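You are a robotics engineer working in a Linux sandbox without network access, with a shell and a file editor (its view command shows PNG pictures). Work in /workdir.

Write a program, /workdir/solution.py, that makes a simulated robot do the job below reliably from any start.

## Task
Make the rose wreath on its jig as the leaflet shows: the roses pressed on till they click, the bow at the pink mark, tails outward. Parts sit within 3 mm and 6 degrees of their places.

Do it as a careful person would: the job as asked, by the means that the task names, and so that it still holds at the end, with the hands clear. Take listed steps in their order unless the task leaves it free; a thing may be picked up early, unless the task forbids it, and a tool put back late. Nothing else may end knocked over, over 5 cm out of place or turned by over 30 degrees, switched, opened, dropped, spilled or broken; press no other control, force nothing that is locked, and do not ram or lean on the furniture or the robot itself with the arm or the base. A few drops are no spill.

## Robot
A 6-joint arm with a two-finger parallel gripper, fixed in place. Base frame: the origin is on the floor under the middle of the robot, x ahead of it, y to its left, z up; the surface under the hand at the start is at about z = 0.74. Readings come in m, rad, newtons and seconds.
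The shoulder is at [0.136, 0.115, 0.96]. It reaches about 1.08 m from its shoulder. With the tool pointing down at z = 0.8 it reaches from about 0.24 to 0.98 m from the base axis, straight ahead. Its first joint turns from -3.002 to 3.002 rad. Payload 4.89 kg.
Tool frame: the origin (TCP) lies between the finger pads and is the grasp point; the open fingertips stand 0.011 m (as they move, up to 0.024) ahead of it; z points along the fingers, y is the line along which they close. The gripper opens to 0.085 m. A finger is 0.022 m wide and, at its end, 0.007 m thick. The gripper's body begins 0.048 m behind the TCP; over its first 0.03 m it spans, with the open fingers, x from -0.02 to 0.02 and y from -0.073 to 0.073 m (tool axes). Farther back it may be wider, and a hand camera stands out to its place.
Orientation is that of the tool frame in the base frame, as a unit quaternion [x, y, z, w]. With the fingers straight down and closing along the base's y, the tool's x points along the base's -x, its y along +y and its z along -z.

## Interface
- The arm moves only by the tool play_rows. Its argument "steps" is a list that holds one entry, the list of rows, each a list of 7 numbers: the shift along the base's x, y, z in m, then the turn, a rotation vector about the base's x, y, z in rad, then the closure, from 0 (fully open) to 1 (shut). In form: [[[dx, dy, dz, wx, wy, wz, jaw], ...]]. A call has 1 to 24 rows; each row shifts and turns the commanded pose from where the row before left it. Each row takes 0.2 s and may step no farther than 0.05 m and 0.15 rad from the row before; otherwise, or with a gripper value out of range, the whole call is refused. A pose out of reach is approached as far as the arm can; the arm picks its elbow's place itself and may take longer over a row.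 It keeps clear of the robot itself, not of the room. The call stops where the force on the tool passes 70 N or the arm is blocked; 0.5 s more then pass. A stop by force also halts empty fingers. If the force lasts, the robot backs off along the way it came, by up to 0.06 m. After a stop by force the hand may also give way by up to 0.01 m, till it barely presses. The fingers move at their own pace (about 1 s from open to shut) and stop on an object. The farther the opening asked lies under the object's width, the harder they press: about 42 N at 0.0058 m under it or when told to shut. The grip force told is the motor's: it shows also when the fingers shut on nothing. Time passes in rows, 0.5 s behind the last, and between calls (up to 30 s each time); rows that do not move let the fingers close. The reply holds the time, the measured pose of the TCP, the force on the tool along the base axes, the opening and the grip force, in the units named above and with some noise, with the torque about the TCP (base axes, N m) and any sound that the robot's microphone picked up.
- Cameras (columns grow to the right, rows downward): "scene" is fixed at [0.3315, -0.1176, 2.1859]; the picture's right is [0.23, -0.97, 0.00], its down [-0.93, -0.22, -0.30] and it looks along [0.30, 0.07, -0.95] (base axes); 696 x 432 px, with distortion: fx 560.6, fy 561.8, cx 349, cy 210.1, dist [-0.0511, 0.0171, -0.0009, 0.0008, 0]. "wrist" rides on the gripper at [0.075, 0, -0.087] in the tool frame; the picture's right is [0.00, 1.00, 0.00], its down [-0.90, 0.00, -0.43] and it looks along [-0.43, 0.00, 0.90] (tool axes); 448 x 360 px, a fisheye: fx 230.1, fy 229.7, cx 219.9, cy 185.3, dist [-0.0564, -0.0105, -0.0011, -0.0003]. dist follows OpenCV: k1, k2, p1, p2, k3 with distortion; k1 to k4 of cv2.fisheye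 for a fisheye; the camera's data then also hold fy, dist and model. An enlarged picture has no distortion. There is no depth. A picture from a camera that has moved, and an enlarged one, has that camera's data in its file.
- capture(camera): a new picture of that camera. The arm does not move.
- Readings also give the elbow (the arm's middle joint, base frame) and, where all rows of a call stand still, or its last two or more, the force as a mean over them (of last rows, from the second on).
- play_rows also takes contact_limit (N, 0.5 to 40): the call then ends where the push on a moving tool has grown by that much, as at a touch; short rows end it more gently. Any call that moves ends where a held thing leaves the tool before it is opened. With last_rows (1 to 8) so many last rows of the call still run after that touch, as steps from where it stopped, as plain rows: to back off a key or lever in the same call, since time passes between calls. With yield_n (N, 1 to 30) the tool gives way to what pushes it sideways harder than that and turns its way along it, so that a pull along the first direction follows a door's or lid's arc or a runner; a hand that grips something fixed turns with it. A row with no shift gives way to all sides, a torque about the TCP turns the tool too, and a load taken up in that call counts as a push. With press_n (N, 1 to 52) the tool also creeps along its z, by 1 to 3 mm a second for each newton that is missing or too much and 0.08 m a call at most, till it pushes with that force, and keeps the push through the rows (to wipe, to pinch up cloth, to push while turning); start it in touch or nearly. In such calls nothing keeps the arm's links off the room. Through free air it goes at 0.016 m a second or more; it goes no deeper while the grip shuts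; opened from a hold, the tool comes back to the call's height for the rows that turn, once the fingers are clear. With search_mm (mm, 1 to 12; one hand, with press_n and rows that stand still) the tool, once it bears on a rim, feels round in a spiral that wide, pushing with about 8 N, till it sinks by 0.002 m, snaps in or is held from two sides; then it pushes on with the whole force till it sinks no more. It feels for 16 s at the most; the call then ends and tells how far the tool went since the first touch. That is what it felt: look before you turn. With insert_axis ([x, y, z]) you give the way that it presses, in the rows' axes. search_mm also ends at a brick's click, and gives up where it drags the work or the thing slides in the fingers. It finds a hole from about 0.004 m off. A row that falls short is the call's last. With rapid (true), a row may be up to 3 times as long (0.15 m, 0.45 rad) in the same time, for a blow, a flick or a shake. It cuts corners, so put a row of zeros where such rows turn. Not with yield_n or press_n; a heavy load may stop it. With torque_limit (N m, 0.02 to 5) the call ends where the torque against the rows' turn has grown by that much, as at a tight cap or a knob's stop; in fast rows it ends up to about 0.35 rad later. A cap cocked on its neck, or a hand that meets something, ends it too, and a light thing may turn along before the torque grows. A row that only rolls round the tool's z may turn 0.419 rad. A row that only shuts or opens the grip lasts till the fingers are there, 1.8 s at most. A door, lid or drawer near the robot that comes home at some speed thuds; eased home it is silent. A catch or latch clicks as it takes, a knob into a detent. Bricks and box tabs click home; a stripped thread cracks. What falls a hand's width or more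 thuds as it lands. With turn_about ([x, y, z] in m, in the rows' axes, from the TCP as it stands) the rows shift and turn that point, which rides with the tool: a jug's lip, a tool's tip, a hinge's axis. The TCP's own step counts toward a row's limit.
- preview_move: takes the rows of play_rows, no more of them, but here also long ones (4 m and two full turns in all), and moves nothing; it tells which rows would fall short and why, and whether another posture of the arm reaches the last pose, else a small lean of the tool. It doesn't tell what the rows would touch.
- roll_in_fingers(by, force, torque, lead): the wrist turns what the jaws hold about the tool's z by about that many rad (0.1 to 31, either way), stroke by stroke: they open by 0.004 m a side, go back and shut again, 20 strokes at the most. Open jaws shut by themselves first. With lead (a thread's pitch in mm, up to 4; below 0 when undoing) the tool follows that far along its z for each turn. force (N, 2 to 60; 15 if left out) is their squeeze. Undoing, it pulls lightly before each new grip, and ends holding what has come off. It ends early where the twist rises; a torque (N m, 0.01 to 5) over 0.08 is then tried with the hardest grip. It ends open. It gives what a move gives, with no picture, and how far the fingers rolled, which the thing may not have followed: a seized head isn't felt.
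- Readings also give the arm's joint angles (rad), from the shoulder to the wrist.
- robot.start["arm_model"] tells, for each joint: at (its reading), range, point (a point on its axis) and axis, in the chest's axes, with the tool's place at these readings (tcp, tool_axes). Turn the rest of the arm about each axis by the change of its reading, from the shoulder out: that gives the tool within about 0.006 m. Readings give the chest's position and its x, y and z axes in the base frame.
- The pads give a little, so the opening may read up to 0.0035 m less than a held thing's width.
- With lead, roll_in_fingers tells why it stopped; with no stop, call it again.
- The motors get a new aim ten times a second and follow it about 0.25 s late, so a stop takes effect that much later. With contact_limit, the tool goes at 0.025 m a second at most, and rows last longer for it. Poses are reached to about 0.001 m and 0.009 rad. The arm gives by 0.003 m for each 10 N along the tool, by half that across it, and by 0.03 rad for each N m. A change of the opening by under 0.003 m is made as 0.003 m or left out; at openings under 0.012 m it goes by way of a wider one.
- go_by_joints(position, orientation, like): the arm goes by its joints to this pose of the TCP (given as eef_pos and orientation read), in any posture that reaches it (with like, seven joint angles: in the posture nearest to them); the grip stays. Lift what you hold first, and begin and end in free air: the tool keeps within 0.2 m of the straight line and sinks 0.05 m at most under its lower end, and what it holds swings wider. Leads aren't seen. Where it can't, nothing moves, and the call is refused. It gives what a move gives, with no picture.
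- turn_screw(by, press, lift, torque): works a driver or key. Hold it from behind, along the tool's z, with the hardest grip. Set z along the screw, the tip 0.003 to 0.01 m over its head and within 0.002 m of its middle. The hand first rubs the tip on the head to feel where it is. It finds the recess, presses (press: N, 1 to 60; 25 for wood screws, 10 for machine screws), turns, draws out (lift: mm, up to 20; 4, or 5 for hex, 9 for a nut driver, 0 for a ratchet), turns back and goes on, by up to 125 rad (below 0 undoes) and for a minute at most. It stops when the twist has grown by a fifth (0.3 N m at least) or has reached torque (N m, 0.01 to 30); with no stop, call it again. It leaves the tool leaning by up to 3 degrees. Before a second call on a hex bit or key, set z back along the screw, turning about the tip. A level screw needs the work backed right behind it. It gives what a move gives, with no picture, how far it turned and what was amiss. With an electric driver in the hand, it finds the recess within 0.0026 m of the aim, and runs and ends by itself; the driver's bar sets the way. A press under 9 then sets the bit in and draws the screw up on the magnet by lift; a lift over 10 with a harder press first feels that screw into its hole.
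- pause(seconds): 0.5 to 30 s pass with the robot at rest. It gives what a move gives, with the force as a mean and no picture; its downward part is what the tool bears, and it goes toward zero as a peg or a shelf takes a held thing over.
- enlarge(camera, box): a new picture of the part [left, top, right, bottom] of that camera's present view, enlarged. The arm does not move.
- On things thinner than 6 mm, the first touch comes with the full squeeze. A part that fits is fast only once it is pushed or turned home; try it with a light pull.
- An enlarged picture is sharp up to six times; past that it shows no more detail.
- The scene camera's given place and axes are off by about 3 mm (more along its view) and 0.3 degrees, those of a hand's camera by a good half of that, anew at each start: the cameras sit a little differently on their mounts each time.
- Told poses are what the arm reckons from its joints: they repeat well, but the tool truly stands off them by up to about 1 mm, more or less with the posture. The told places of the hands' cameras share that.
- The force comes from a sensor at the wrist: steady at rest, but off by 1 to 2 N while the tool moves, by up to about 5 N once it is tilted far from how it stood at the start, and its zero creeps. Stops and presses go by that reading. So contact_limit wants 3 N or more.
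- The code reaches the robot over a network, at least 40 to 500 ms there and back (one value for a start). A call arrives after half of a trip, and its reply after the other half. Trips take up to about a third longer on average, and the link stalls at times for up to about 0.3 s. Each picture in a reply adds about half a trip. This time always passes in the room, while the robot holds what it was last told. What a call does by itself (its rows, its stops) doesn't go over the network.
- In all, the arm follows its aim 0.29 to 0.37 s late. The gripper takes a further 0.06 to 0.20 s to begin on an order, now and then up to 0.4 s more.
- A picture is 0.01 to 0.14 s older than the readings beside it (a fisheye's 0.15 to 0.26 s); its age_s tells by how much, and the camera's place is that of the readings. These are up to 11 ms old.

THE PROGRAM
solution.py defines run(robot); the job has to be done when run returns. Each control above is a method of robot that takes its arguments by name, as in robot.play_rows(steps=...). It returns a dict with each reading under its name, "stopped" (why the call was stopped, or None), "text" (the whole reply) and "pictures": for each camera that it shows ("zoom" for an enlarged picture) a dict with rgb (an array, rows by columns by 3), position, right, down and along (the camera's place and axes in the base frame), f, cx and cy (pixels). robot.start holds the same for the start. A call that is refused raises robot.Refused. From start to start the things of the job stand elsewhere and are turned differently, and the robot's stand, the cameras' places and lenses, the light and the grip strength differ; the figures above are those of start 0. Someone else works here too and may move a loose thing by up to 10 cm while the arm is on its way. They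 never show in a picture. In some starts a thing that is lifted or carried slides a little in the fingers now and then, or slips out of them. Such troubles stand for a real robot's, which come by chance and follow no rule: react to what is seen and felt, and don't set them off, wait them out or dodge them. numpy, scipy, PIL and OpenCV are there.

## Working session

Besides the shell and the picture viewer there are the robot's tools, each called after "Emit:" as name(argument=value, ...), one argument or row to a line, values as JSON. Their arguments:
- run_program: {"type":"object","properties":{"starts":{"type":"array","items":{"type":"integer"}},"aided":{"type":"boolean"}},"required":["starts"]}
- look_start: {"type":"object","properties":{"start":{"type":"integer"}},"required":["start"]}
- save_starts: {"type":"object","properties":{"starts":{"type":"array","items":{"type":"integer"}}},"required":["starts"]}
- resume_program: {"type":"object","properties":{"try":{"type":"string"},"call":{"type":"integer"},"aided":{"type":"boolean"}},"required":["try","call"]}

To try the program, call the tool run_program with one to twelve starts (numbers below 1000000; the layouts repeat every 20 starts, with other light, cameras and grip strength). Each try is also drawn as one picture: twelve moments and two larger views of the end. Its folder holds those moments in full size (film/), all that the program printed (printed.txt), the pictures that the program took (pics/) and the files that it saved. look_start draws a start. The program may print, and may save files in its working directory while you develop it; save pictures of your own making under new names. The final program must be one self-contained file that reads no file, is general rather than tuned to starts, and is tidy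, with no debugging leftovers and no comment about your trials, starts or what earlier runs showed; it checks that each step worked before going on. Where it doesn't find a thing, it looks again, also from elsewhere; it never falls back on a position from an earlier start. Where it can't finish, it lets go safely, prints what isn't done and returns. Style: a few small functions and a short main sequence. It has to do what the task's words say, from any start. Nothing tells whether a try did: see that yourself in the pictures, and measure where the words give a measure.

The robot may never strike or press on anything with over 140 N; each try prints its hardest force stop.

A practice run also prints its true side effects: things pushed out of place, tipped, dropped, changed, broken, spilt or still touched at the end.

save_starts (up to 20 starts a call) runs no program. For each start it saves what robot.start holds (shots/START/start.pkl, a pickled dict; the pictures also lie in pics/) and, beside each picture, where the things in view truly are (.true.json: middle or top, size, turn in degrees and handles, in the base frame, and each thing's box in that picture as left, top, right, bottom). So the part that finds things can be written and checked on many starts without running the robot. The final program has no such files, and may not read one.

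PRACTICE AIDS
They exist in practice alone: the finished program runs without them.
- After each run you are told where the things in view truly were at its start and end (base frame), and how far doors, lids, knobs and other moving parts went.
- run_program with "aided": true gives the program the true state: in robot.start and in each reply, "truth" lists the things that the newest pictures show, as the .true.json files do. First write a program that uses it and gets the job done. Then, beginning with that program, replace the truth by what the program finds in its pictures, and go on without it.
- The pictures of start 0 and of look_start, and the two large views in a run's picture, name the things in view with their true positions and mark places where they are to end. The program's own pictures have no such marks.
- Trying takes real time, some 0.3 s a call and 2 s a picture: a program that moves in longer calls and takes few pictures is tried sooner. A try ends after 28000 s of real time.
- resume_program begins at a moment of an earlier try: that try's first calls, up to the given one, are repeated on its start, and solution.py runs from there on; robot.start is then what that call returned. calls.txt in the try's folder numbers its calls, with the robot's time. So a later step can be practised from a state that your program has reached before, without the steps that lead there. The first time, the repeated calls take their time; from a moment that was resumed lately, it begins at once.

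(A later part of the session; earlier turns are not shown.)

Emit:
run_program(
  starts=[48214,77302,91513,350008,612418,733330,845115,902346,120457,560781],
)

```text
start 48214: the program ran to its end; ended at 1426 s after 702 calls; force stops 0; side effects: none; picture: runs/021_start48214/film.png
truly, at the start (base frame, m): dowelled boxwood arc middle [0.58, -0.107, 0.763], turned 14.0 degrees; plain boxwood arc middle [0.596, -0.381, 0.751], turned -95.0 degrees; dowelled boxwood arc middle [0.177, -0.627, 0.763], turned -139.0 degrees; plain boxwood arc middle [0.251, -0.526, 0.751], turned 35.0 degrees; leaf collar middle [0.625, -0.58, 0.746], turned -140.0 degrees; leaf collar middle [0.72, -0.474, 0.748], turned 143.0 degrees; leaf collar middle [0.383, -0.785, 0.746], turned -117.0 degrees; leaf collar middle [0.319, -0.931, 0.746], turned 75.0 degrees; berry pick middle [0.801, -0.515, 0.756], turned -72.0 degrees; berry pick middle [0.742, -0.48, 0.761], turned 121.0 degrees; bow pick middle [0.217, -0.83, 0.773], turned -138.0 degrees; rose head middle [0.339, -0.452, 0.761], turned 24.0 degrees; rose head middle [0.704, -0.28, 0.761], turned -142.0 degrees; rose head middle [0.07, -0.718, 0.761], turned 138.0 degrees; rose head middle [0.048, -0.83, 0.761], turned 123.0 degrees
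truly, at the end (base frame, m): dowelled boxwood arc middle [0.519, -0.555, 0.775], turned 45.0 degrees; plain boxwood arc middle [0.415, -0.555, 0.763], turned 135.0 degrees; dowelled boxwood arc middle [0.415, -0.66, 0.775], turned -135.0 degrees; plain boxwood arc middle [0.518, -0.659, 0.763], turned -45.0 degrees; leaf collar middle [0.552, -0.61, 0.78], turned -135.0 degrees; leaf collar middle [0.469, -0.523, 0.78], turned -62.0 degrees; leaf collar middle [0.464, -0.698, 0.78], turned -135.0 degrees; leaf collar middle [0.383, -0.607, 0.78], turned 9.0 degrees; berry pick middle [0.529, -0.545, 0.784], turned -61.0 degrees; berry pick middle [0.404, -0.67, 0.784], turned 135.0 degrees; bow pick middle [0.39, -0.531, 0.779], turned -135.0 degrees; rose head middle [0.467, -0.519, 0.807], turned 175.0 degrees; rose head middle [0.555, -0.608, 0.807], turned -127.0 degrees; rose head middle [0.467, -0.696, 0.807], turned 156.0 degrees; rose head middle [0.378, -0.608, 0.807], turned 49.0 degrees; leaflet middle [0.668, -0.777, 0.873], turned -137.0 degrees
Trying again: the dowelled arc has slipped out.
Trying again: the plain arc has moved.
Trying again: the fingers have missed the berry pick.
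The wreath is made.

start 77302: the program ran to its end; ended at 1563 s after 697 calls; force stops 0; side effects: none; picture: runs/021_start77302/film.png
truly, at the start (base frame, m): dowelled boxwood arc middle [0.557, 0.222, 0.763], turned -129.0 degrees; plain boxwood arc middle [0.614, 0.052, 0.751], turned -88.0 degrees; dowelled boxwood arc middle [0.592, -0.147, 0.763], turned -38.0 degrees; plain boxwood arc middle [0.78, -0.24, 0.751], turned 5.0 degrees; leaf collar middle [0.987, 0.336, 0.746], turned -29.0 degrees; leaf collar middle [0.766, 0.284, 0.746], turned 10.0 degrees; leaf collar middle [0.896, -0.226, 0.746], turned -14.0 degrees; leaf collar middle [1.085, -0.279, 0.746], turned 112.0 degrees; berry pick middle [0.78, 0.407, 0.756], turned 37.0 degrees; berry pick middle [0.824, 0.339, 0.756], turned -78.0 degrees; bow pick middle [0.93, -0.465, 0.773], turned -64.0 degrees; rose head middle [0.647, 0.476, 0.761], turned -26.0 degrees; rose head middle [0.889, 0.185, 0.761], turned 108.0 degrees; rose head middle [0.735, -0.4, 0.761], turned -74.0 degrees; rose head middle [0.625, -0.387, 0.761], turned -49.0 degrees
truly, at the end (base frame, m): dowelled boxwood arc middle [0.81, 0.074, 0.775], turned 90.0 degrees; plain boxwood arc middle [0.735, 0.0, 0.763], turned 180.0 degrees; dowelled boxwood arc middle [0.809, -0.074, 0.775], turned -90.0 degrees; plain boxwood arc middle [0.883, 0.0, 0.763], turned 0.0 degrees; leaf collar middle [0.876, 0.061, 0.78], turned -18.0 degrees; leaf collar middle [0.745, 0.066, 0.78], turned 125.0 degrees; leaf collar middle [0.875, -0.063, 0.78], turned -18.0 degrees; leaf collar middle [0.75, -0.064, 0.78], turned -19.0 degrees; berry pick middle [0.81, 0.089, 0.784], turned -15.0 degrees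; berry pick middle [0.809, -0.089, 0.784], turned 72.0 degrees; bow pick middle [0.701, 0.0, 0.779], turned -90.0 degrees; rose head middle [0.747, 0.063, 0.807], turned 44.0 degrees; rose head middle [0.872, 0.063, 0.807], turned 132.0 degrees; rose head middle [0.872, -0.063, 0.807], turned -57.0 degrees; rose head middle [0.747, -0.063, 0.807], turned -121.0 degrees; leaflet middle [1.082, 0.036, 0.873], turned -91.0 degrees
Trying again: the berry pick has moved.
The wreath is made.

start 91513: the program ran to its end; ended at 1199 s after 642 calls; force stops 0; side effects: none; picture: runs/021_start91513/film.png
truly, at the start (base frame, m): dowelled boxwood arc middle [0.5, 0.13, 0.763], turned 4.0 degrees; plain boxwood arc middle [0.8, 0.164, 0.751], turned 4.0 degrees; dowelled boxwood arc middle [0.614, -0.298, 0.763], turned 52.0 degrees; plain boxwood arc middle [0.634, -0.076, 0.751], turned 164.0 degrees; leaf collar middle [0.917, 0.088, 0.746], turned -87.0 degrees; leaf collar middle [0.994, 0.234, 0.746], turned 171.0 degrees; leaf collar middle [0.918, -0.305, 0.746], turned -40.0 degrees; leaf collar middle [0.799, -0.301, 0.746], turned 96.0 degrees; berry pick middle [0.895, 0.05, 0.756], turned -88.0 degrees; berry pick middle [0.63, 0.394, 0.756], turned 30.0 degrees; bow pick middle [0.944, -0.561, 0.773], turned -66.0 degrees; rose head middle [0.778, 0.326, 0.761], turned 127.0 degrees; rose head middle [0.653, 0.077, 0.761], turned 73.0 degrees; rose head middle [0.804, -0.394, 0.761], turned 6.0 degrees; rose head middle [0.705, -0.455, 0.761], turned 79.0 degrees
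truly, at the end (base frame, m): dowelled boxwood arc middle [0.809, -0.026, 0.775], turned 90.0 degrees; plain boxwood arc middle [0.882, -0.1, 0.763], turned 0.0 degrees; dowelled boxwood arc middle [0.809, -0.173, 0.775], turned -90.0 degrees; plain boxwood arc middle [0.736, -0.1, 0.763], turned -180.0 degrees; leaf collar middle [0.871, -0.042, 0.78], turned -90.0 degrees; leaf collar middle [0.747, -0.041, 0.78], turned -90.0 degrees; leaf collar middle [0.875, -0.163, 0.78], turned -18.0 degrees; leaf collar middle [0.751, -0.163, 0.78], turned -18.0 degrees; berry pick middle [0.809, -0.188, 0.784], turned 165.0 degrees; berry pick middle [0.809, -0.011, 0.784], turned -16.0 degrees; bow pick middle [0.701, -0.099, 0.779], turned -90.0 degrees; rose head middle [0.747, -0.037, 0.807], turned -127.0 degrees; rose head middle [0.872, -0.037, 0.807], turned 103.0 degrees; rose head middle [0.747, -0.162, 0.807], turned -84.0 degrees; rose head middle [0.872, -0.162, 0.807], turned 89.0 degrees; leaflet middle [1.074, -0.1, 0.873], turned -90.0 degrees
Trying again: the dowelled arc has moved.
The wreath is made.

start 350008: the program ran to its end; ended at 1452 s after 687 calls; force stops 0; side effects: none; picture: runs/021_start350008/film.png
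truly, at the start (base frame, m): dowelled boxwood arc middle [0.657, 0.284, 0.763], turned -93.0 degrees; plain boxwood arc middle [0.574, -0.027, 0.751], turned -131.0 degrees; dowelled boxwood arc middle [0.515, -0.461, 0.763], turned 92.0 degrees; plain boxwood arc middle [0.493, -0.227, 0.751], turned 40.0 degrees; leaf collar middle [0.773, 0.048, 0.746], turned -154.0 degrees; leaf collar middle [0.526, 0.142, 0.746], turned 47.0 degrees; leaf collar middle [0.747, -0.349, 0.746], turned -41.0 degrees; leaf collar middle [0.9, -0.503, 0.746], turned 16.0 degrees; berry pick middle [0.892, 0.028, 0.756], turned 153.0 degrees; berry pick middle [0.849, 0.33, 0.756], turned -89.0 degrees; bow pick middle [0.723, -0.53, 0.773], turned -119.0 degrees; rose head middle [0.844, 0.157, 0.761], turned 129.0 degrees; rose head middle [1.04, 0.235, 0.761], turned 20.0 degrees; rose head middle [0.607, -0.609, 0.761], turned 8.0 degrees; rose head middle [0.711, -0.628, 0.761], turned 82.0 degrees
truly, at the end (base frame, m): dowelled boxwood arc middle [0.759, -0.076, 0.775], turned 90.0 degrees; plain boxwood arc middle [0.685, -0.15, 0.763], turned 180.0 degrees; dowelled boxwood arc middle [0.759, -0.224, 0.775], turned -90.0 degrees; plain boxwood arc middle [0.833, -0.15, 0.763], turned 0.0 degrees; leaf collar middle [0.822, -0.092, 0.78], turned -90.0 degrees; leaf collar middle [0.693, -0.089, 0.78], turned -162.0 degrees; leaf collar middle [0.825, -0.213, 0.78], turned -18.0 degrees; leaf collar middle [0.697, -0.217, 0.78], turned -91.0 degrees; berry pick middle [0.759, -0.061, 0.784], turned 0.0 degrees; berry pick middle [0.759, -0.239, 0.784], turned -179.0 degrees; bow pick middle [0.651, -0.15, 0.779], turned -90.0 degrees; rose head middle [0.822,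 -0.087, 0.807], turned 153.0 degrees; rose head middle [0.697, -0.088, 0.807], turned 119.0 degrees; rose head middle [0.822, -0.213, 0.807], turned 39.0 degrees; rose head middle [0.697, -0.213, 0.807], turned 21.0 degrees; leaflet middle [1.024, -0.15, 0.873], turned -90.0 degrees
The wreath is made.

start 612418: the program ran to its end; ended at 1335 s after 684 calls; force stops 0; side effects: none; picture: runs/021_start612418/film.png
truly, at the start (base frame, m): dowelled boxwood arc middle [0.639, -0.242, 0.763], turned -31.0 degrees; plain boxwood arc middle [0.784, -0.264, 0.751], turned -44.0 degrees; dowelled boxwood arc middle [0.422, -0.327, 0.763], turned 169.0 degrees; plain boxwood arc middle [0.271, -0.559, 0.751], turned -100.0 degrees; leaf collar middle [0.843, -0.366, 0.746], turned -127.0 degrees; leaf collar middle [1.005, -0.416, 0.746], turned -10.0 degrees; leaf collar middle [0.459, -0.636, 0.746], turned -133.0 degrees; leaf collar middle [0.119, -0.609, 0.746], turned -47.0 degrees; berry pick middle [0.861, -0.031, 0.756], turned -128.0 degrees; berry pick middle [0.878, -0.321, 0.756], turned -107.0 degrees; bow pick middle [0.494, -0.747, 0.753], turned -60.0 degrees; rose head middle [0.895, -0.154, 0.761], turned 74.0 degrees; rose head middle [0.602, -0.037, 0.761], turned -103.0 degrees; rose head middle [0.226, -0.811, 0.761], turned -113.0 degrees; rose head middle [0.597, -0.843, 0.761], turned 41.0 degrees
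truly, at the end (base frame, m): dowelled boxwood arc middle [0.66, -0.414, 0.775], turned 45.0 degrees; plain boxwood arc middle [0.66, -0.518, 0.763], turned -45.0 degrees; dowelled boxwood arc middle [0.556, -0.518, 0.775], turned -135.0 degrees; plain boxwood arc middle [0.556, -0.414, 0.763], turned 135.0 degrees; leaf collar middle [0.698, -0.47, 0.78], turned -64.0 degrees; leaf collar middle [0.611, -0.377, 0.78], turned 9.0 degrees; leaf collar middle [0.605, -0.556, 0.78], turned -134.0 degrees; leaf collar middle [0.516, -0.469, 0.78], turned -135.0 degrees; berry pick middle [0.671, -0.403, 0.784], turned -31.0 degrees; berry pick middle [0.546, -0.528, 0.784], turned 150.0 degrees; bow pick middle [0.531, -0.39, 0.779], turned -135.0 degrees; rose head middle [0.608, -0.378, 0.807], turned 165.0 degrees; rose head middle [0.697, -0.466, 0.807], turned -96.0 degrees; rose head middle [0.608, -0.554, 0.807], turned -75.0 degrees; rose head middle [0.52, -0.466, 0.807], turned -114.0 degrees; leaflet middle [0.809, -0.643, 0.873], turned -135.0 degrees
Trying again: the leaf collar has slipped out.
Trying again: the leaf collar has moved.
Trying again: the fingers can't get round the berry pick.
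The wreath is made.

start 733330: the program ran to its end; ended at 1337 s after 586 calls; force stops 0; side effects: none; picture: runs/021_start733330/film.png
truly, at the start (base frame, m): dowelled boxwood arc middle [0.557, 0.1, 0.763], turned -141.0 degrees; plain boxwood arc middle [0.716, 0.202, 0.751], turned -12.0 degrees; dowelled boxwood arc middle [0.505, -0.114, 0.763], turned 131.0 degrees; plain boxwood arc middle [0.73, -0.339, 0.751], turned -7.0 degrees; leaf collar middle [0.842, 0.123, 0.746], turned -178.0 degrees; leaf collar middle [0.721, 0.429, 0.746], turned 98.0 degrees; leaf collar middle [0.844, -0.237, 0.746], turned -29.0 degrees; leaf collar middle [0.874, -0.387, 0.746], turned -85.0 degrees; berry pick middle [0.748, 0.347, 0.756], turned 82.0 degrees; berry pick middle [0.743, 0.373, 0.765], turned -18.0 degrees; bow pick middle [0.623, -0.519, 0.753], turned 77.0 degrees; rose head middle [0.536, 0.287, 0.761], turned -116.0 degrees; rose head middle [0.561, 0.413, 0.761], turned 23.0 degrees; rose head middle [0.5, -0.475, 0.761], turned -37.0 degrees; rose head middle [0.616, -0.251, 0.761], turned -144.0 degrees
truly, at the end (base frame, m): dowelled boxwood arc middle [0.76, 0.023, 0.775], turned 90.0 degrees; plain boxwood arc middle [0.833, -0.05, 0.763], turned 0.0 degrees; dowelled boxwood arc middle [0.759, -0.124, 0.775], turned -90.0 degrees; plain boxwood arc middle [0.686, -0.05, 0.763], turned 180.0 degrees; leaf collar middle [0.818, 0.011, 0.78], turned -164.0 degrees; leaf collar middle [0.695, 0.016, 0.78], turned 126.0 degrees; leaf collar middle [0.697, -0.116, 0.78], turned -92.0 degrees; leaf collar middle [0.821, -0.116, 0.78], turned -90.0 degrees; berry pick middle [0.76, 0.038, 0.784], turned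 -17.0 degrees; berry pick middle [0.759, -0.139, 0.784], turned 107.0 degrees; bow pick middle [0.651, -0.049, 0.779], turned -90.0 degrees; rose head middle [0.697, 0.012, 0.807], turned -8.0 degrees; rose head middle [0.822, 0.012, 0.807], turned 2.0 degrees; rose head middle [0.697, -0.113, 0.807], turned -95.0 degrees; rose head middle [0.822, -0.113, 0.807], turned -142.0 degrees; leaflet middle [1.033, -0.035, 0.873], turned -91.0 degrees
The wreath is made.

start 845115: the program ran to its end; ended at 1252 s after 643 calls; force stops 0; side effects: none; picture: runs/021_start845115/film.png
truly, at the start (base frame, m): dowelled boxwood arc middle [0.45, -0.26, 0.763], turned 16.0 degrees; plain boxwood arc middle [0.756, -0.225, 0.751], turned -17.0 degrees; dowelled boxwood arc middle [0.388, -0.446, 0.763], turned 51.0 degrees; plain boxwood arc middle [0.415, -0.643, 0.751], turned -46.0 degrees; leaf collar middle [0.794, -0.378, 0.746], turned -142.0 degrees; leaf collar middle [0.872, -0.299, 0.746], turned 51.0 degrees; leaf collar middle [0.497, -0.754, 0.746], turned -134.0 degrees; leaf collar middle [0.568, -0.902, 0.746], turned 32.0 degrees; berry pick middle [0.878, -0.02, 0.756], turned -43.0 degrees; berry pick middle [1.028, -0.361, 0.756], turned 172.0 degrees; bow pick middle [0.224, -0.57, 0.753], turned 87.0 degrees; rose head middle [0.612, -0.023, 0.761], turned 19.0 degrees; rose head middle [0.752, -0.036, 0.761], turned -41.0 degrees; rose head middle [0.316, -0.772, 0.761], turned -88.0 degrees; rose head middle [0.274, -0.342, 0.761], turned 8.0 degrees
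truly, at the end (base frame, m): dowelled boxwood arc middle [0.66, -0.414, 0.775], turned 45.0 degrees; plain boxwood arc middle [0.556, -0.413, 0.763], turned 135.0 degrees; dowelled boxwood arc middle [0.556, -0.518, 0.775], turned -135.0 degrees; plain boxwood arc middle [0.66, -0.518, 0.763], turned -45.0 degrees; leaf collar middle [0.693, -0.468, 0.78], turned -136.0 degrees; leaf collar middle [0.612, -0.553, 0.78], turned 11.0 degrees; leaf collar middle [0.516, -0.463, 0.78], turned 153.0 degrees; leaf collar middle [0.608, -0.373, 0.78], turned 81.0 degrees; berry pick middle [0.67, -0.403, 0.784], turned -59.0 degrees; berry pick middle [0.546, -0.528, 0.784], turned 171.0 degrees; bow pick middle [0.531, -0.389, 0.779], turned -135.0 degrees; rose head middle [0.608, -0.377, 0.807], turned 111.0 degrees; rose head middle [0.696, -0.466, 0.807], turned -41.0 degrees; rose head middle [0.608, -0.554, 0.807], turned -88.0 degrees; rose head middle [0.52, -0.466, 0.807], turned -89.0 degrees; leaflet middle [0.797, -0.655, 0.873], turned -136.0 degrees
Trying again: the dowelled arc has moved.
The wreath is made.

start 902346: the program ran to its end; ended at 1380 s after 676 calls; force stops 0; side effects: none; picture: runs/021_start902346/film.png
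truly, at the start (base frame, m): dowelled boxwood arc middle [0.585, 0.157, 0.763], turned 48.0 degrees; plain boxwood arc middle [0.789, 0.319, 0.751], turned 5.0 degrees; dowelled boxwood arc middle [0.654, -0.23, 0.763], turned -10.0 degrees; plain boxwood arc middle [0.799, -0.219, 0.751], turned 3.0 degrees; leaf collar middle [0.903, 0.251, 0.746], turned -104.0 degrees; leaf collar middle [0.9, 0.37, 0.746], turned -92.0 degrees; leaf collar middle [0.906, -0.159, 0.746], turned -1.0 degrees; leaf collar middle [0.92, -0.284, 0.746], turned -8.0 degrees; berry pick middle [0.967, 0.495, 0.756], turned 80.0 degrees; berry pick middle [0.614, 0.481, 0.756], turned 72.0 degrees; bow pick middle [1.042, -0.293, 0.753], turned 36.0 degrees; rose head middle [0.584, 0.4, 0.761], turned -149.0 degrees; rose head middle [0.732, 0.518, 0.761], turned 22.0 degrees; rose head middle [0.635, -0.043, 0.761], turned -42.0 degrees; rose head middle [0.693, -0.405, 0.761], turned -179.0 degrees
truly, at the end (base frame, m): dowelled boxwood arc middle [0.809, 0.124, 0.775], turned 90.0 degrees; plain boxwood arc middle [0.736, 0.05, 0.763], turned 180.0 degrees; dowelled boxwood arc middle [0.809, -0.024, 0.775], turned -89.0 degrees; plain boxwood arc middle [0.882, 0.05, 0.763], turned 0.0 degrees; leaf collar middle [0.871, 0.108, 0.78], turned -91.0 degrees; leaf collar middle [0.751, 0.11, 0.78], turned -18.0 degrees; leaf collar middle [0.747, -0.017, 0.78], turned -91.0 degrees; leaf collar middle [0.875, -0.013, 0.78], turned -20.0 degrees; berry pick middle [0.809, -0.038, 0.784], turned 144.0 degrees; berry pick middle [0.809, 0.139, 0.784], turned -16.0 degrees; bow pick middle [0.702, 0.05, 0.779], turned -90.0 degrees; rose head middle [0.747, 0.112, 0.807],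 turned -59.0 degrees; rose head middle [0.872, 0.113, 0.807], turned 4.0 degrees; rose head middle [0.871, -0.012, 0.807], turned -56.0 degrees; rose head middle [0.747, -0.013, 0.807], turned 111.0 degrees; leaflet middle [1.08, 0.068, 0.873], turned -91.0 degrees
Trying again: the leaf collar has moved.
The wreath is made.

start 120457: the program ran to its end; ended at 1714 s after 791 calls; force stops 0; side effects: none; picture: runs/021_start120457/film.png
truly, at the start (base frame, m): dowelled boxwood arc middle [0.536, -0.039, 0.763], turned -33.0 degrees; plain boxwood arc middle [0.561, 0.341, 0.751], turned -87.0 degrees; dowelled boxwood arc middle [0.531, -0.278, 0.763], turned 43.0 degrees; plain boxwood arc middle [0.703, -0.242, 0.751], turned -8.0 degrees; leaf collar middle [0.76, 0.217, 0.746], turned -159.0 degrees; leaf collar middle [0.988, 0.443, 0.746], turned 47.0 degrees; leaf collar middle [0.825, -0.177, 0.746], turned 158.0 degrees; leaf collar middle [0.891, -0.346, 0.746], turned 11.0 degrees; berry pick middle [0.978, 0.231, 0.756], turned 40.0 degrees; berry pick middle [0.68, 0.512, 0.756], turned 4.0 degrees; bow pick middle [1.012, -0.313, 0.753], turned 117.0 degrees; rose head middle [0.639, 0.188, 0.761], turned -119.0 degrees; rose head middle [0.871, 0.308, 0.761], turned 168.0 degrees; rose head middle [0.46, -0.482, 0.761], turned -45.0 degrees; rose head middle [0.776, -0.44, 0.761], turned -111.0 degrees; leaflet middle [1.03, -0.014, 0.873], turned -90.0 degrees
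truly, at the end (base frame, m): dowelled boxwood arc middle [0.759, -0.074, 0.775], turned -90.0 degrees; plain boxwood arc middle [0.686, 0.0, 0.763], turned -180.0 degrees; dowelled boxwood arc middle [0.759, 0.074, 0.775], turned 89.0 degrees; plain boxwood arc middle [0.833, 0.0, 0.763], turned 0.0 degrees; leaf collar middle [0.818, 0.061, 0.78], turned -158.0 degrees; leaf collar middle [0.692, 0.061, 0.78], turned -162.0 degrees; leaf collar middle [0.699, -0.058, 0.78], turned 54.0 degrees; leaf collar middle [0.825, -0.064, 0.78], turned -19.0 degrees; berry pick middle [0.759, -0.088, 0.784], turned -179.0 degrees; berry pick middle [0.759, 0.089, 0.784], turned -16.0 degrees; bow pick middle [0.651, 0.0, 0.779], turned -90.0 degrees; rose head middle [0.697, 0.063, 0.807], turned -6.0 degrees; rose head middle [0.822, 0.062, 0.807], turned -170.0 degrees; rose head middle [0.697, -0.062, 0.807], turned -112.0 degrees; rose head middle [0.822, -0.063, 0.807], turned -106.0 degrees; leaflet middle [1.03, -0.014, 0.873], turned -90.0 degrees
Trying again: the dowelled arc has slipped out.
Trying again: the dowelled arc has slipped out.
Trying again: the dowelled arc has slipped out.
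The wreath is made.

start 560781: the program ran to its end; ended at 1265 s after 628 calls; force stops 0; side effects: none; picture: runs/021_start560781/film.png
truly, at the start (base frame, m): dowelled boxwood arc middle [0.692, 0.234, 0.763], turned -31.0 degrees; plain boxwood arc middle [0.496, 0.229, 0.751], turned 35.0 degrees; dowelled boxwood arc middle [0.522, -0.103, 0.763], turned 76.0 degrees; plain boxwood arc middle [0.472, -0.297, 0.751], turned 12.0 degrees; leaf collar middle [0.839, 0.173, 0.746], turned -103.0 degrees; leaf collar middle [0.913, 0.334, 0.746], turned -78.0 degrees; leaf collar middle [0.77, -0.315, 0.746], turned -56.0 degrees; leaf collar middle [0.91, -0.319, 0.746], turned -41.0 degrees; berry pick middle [0.776, 0.207, 0.756], turned -8.0 degrees; berry pick middle [0.994, 0.372, 0.756], turned 175.0 degrees; bow pick middle [0.773, -0.475, 0.773], turned -71.0 degrees; rose head middle [0.559, 0.387, 0.761], turned -142.0 degrees; rose head middle [0.711, 0.432, 0.761], turned -123.0 degrees; rose head middle [0.644, -0.39, 0.761], turned -164.0 degrees; rose head middle [0.63, -0.224, 0.761], turned -154.0 degrees
truly, at the end (base frame, m): dowelled boxwood arc middle [0.759, 0.074, 0.775], turned 90.0 degrees; plain boxwood arc middle [0.833, 0.0, 0.763], turned 0.0 degrees; dowelled boxwood arc middle [0.759, -0.074, 0.775], turned -90.0 degrees; plain boxwood arc middle [0.685, 0.0, 0.763], turned 180.0 degrees; leaf collar middle [0.701, 0.061, 0.78], turned -18.0 degrees; leaf collar middle [0.821, 0.058, 0.78], turned -90.0 degrees; leaf collar middle [0.826, -0.063, 0.78], turned -17.0 degrees; leaf collar middle [0.693, -0.064, 0.78], turned -163.0 degrees; berry pick middle [0.759, 0.089, 0.784], turned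 -160.0 degrees; berry pick middle [0.759, -0.089, 0.784], turned -144.0 degrees; bow pick middle [0.651, 0.0, 0.779], turned -90.0 degrees; rose head middle [0.822, 0.063, 0.807], turned -139.0 degrees; rose head middle [0.697, 0.063, 0.807], turned -19.0 degrees; rose head middle [0.697, -0.063, 0.807], turned 122.0 degrees; rose head middle [0.822, -0.063, 0.807], turned -146.0 degrees; leaflet middle [1.023, 0.022, 0.873], turned -90.0 degrees
The wreath is made.
```

```bash
cd /workdir
cmp solution.py runs/021_start560781/solution.py && echo same; cat runs/019_*/printed.txt runs/020_*/printed.txt runs/021_*/printed.txt | sed 's/the [a-z ]* has/X has/' | sort | uniq -c; grep -l slipped runs/019_*/printed.txt runs/02[01]_*/printed.txt | wc -l;  grep -l moved runs/019_*/printed.txt runs/02[01]_*/printed.txt | wc -l; python - <<'E'
import glob,cv2,numpy as np
ims=[]
for r in sorted(glob.glob('/workdir/runs/021_*')):
    f=sorted(glob.glob(r+'/pics/*zoom*.png'))
    im=cv2.resize(cv2.imread(f[-3]),(300,300)); cv2.putText(im,r.split('start')[1],(5,20),0,0.6,(255,255,0),2); ims.append(im)
cv2.imwrite('/tmp/a.png',np.vstack([np.hstack(ims[:5]),np.hstack(ims[5:])]))
E
```

```text
same
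     30 The wreath is made.
     14 Trying again: X has moved.
     11 Trying again: X has slipped out.
      2 Trying again: the fingers can't get round the berry pick.
      2 Trying again: the fingers have missed the berry pick.
7
14
```

View /tmp/a.png

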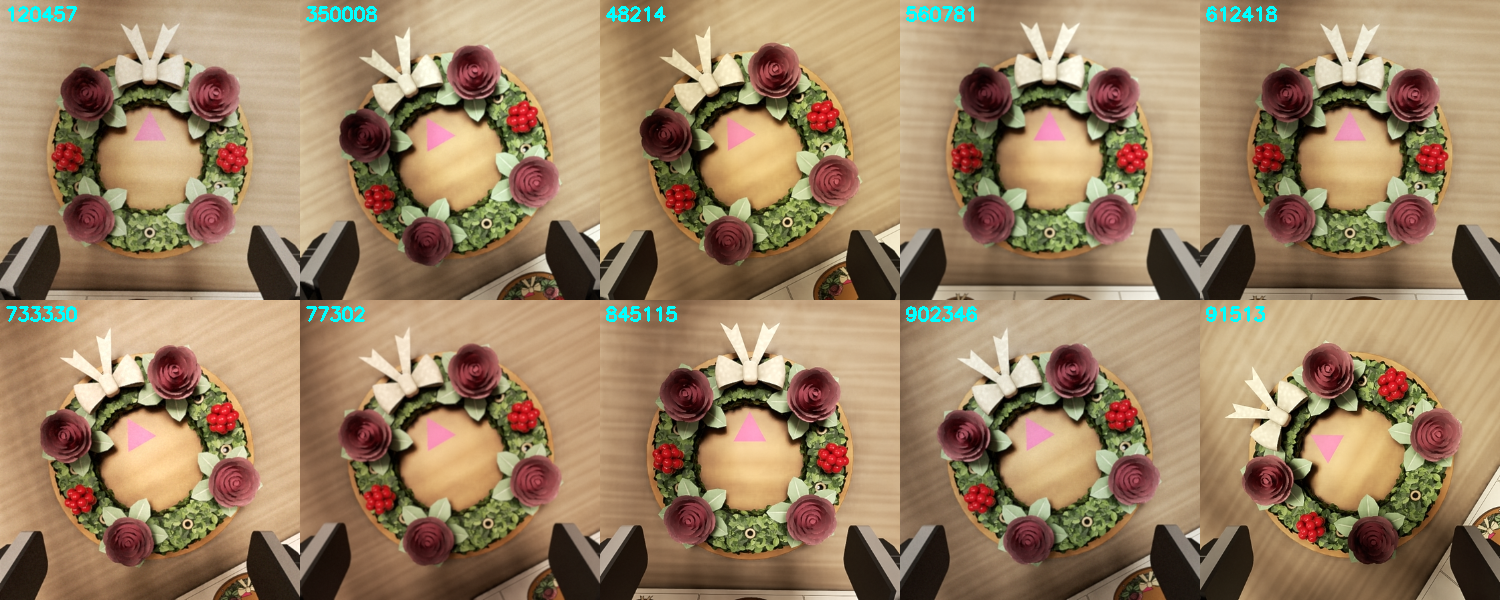

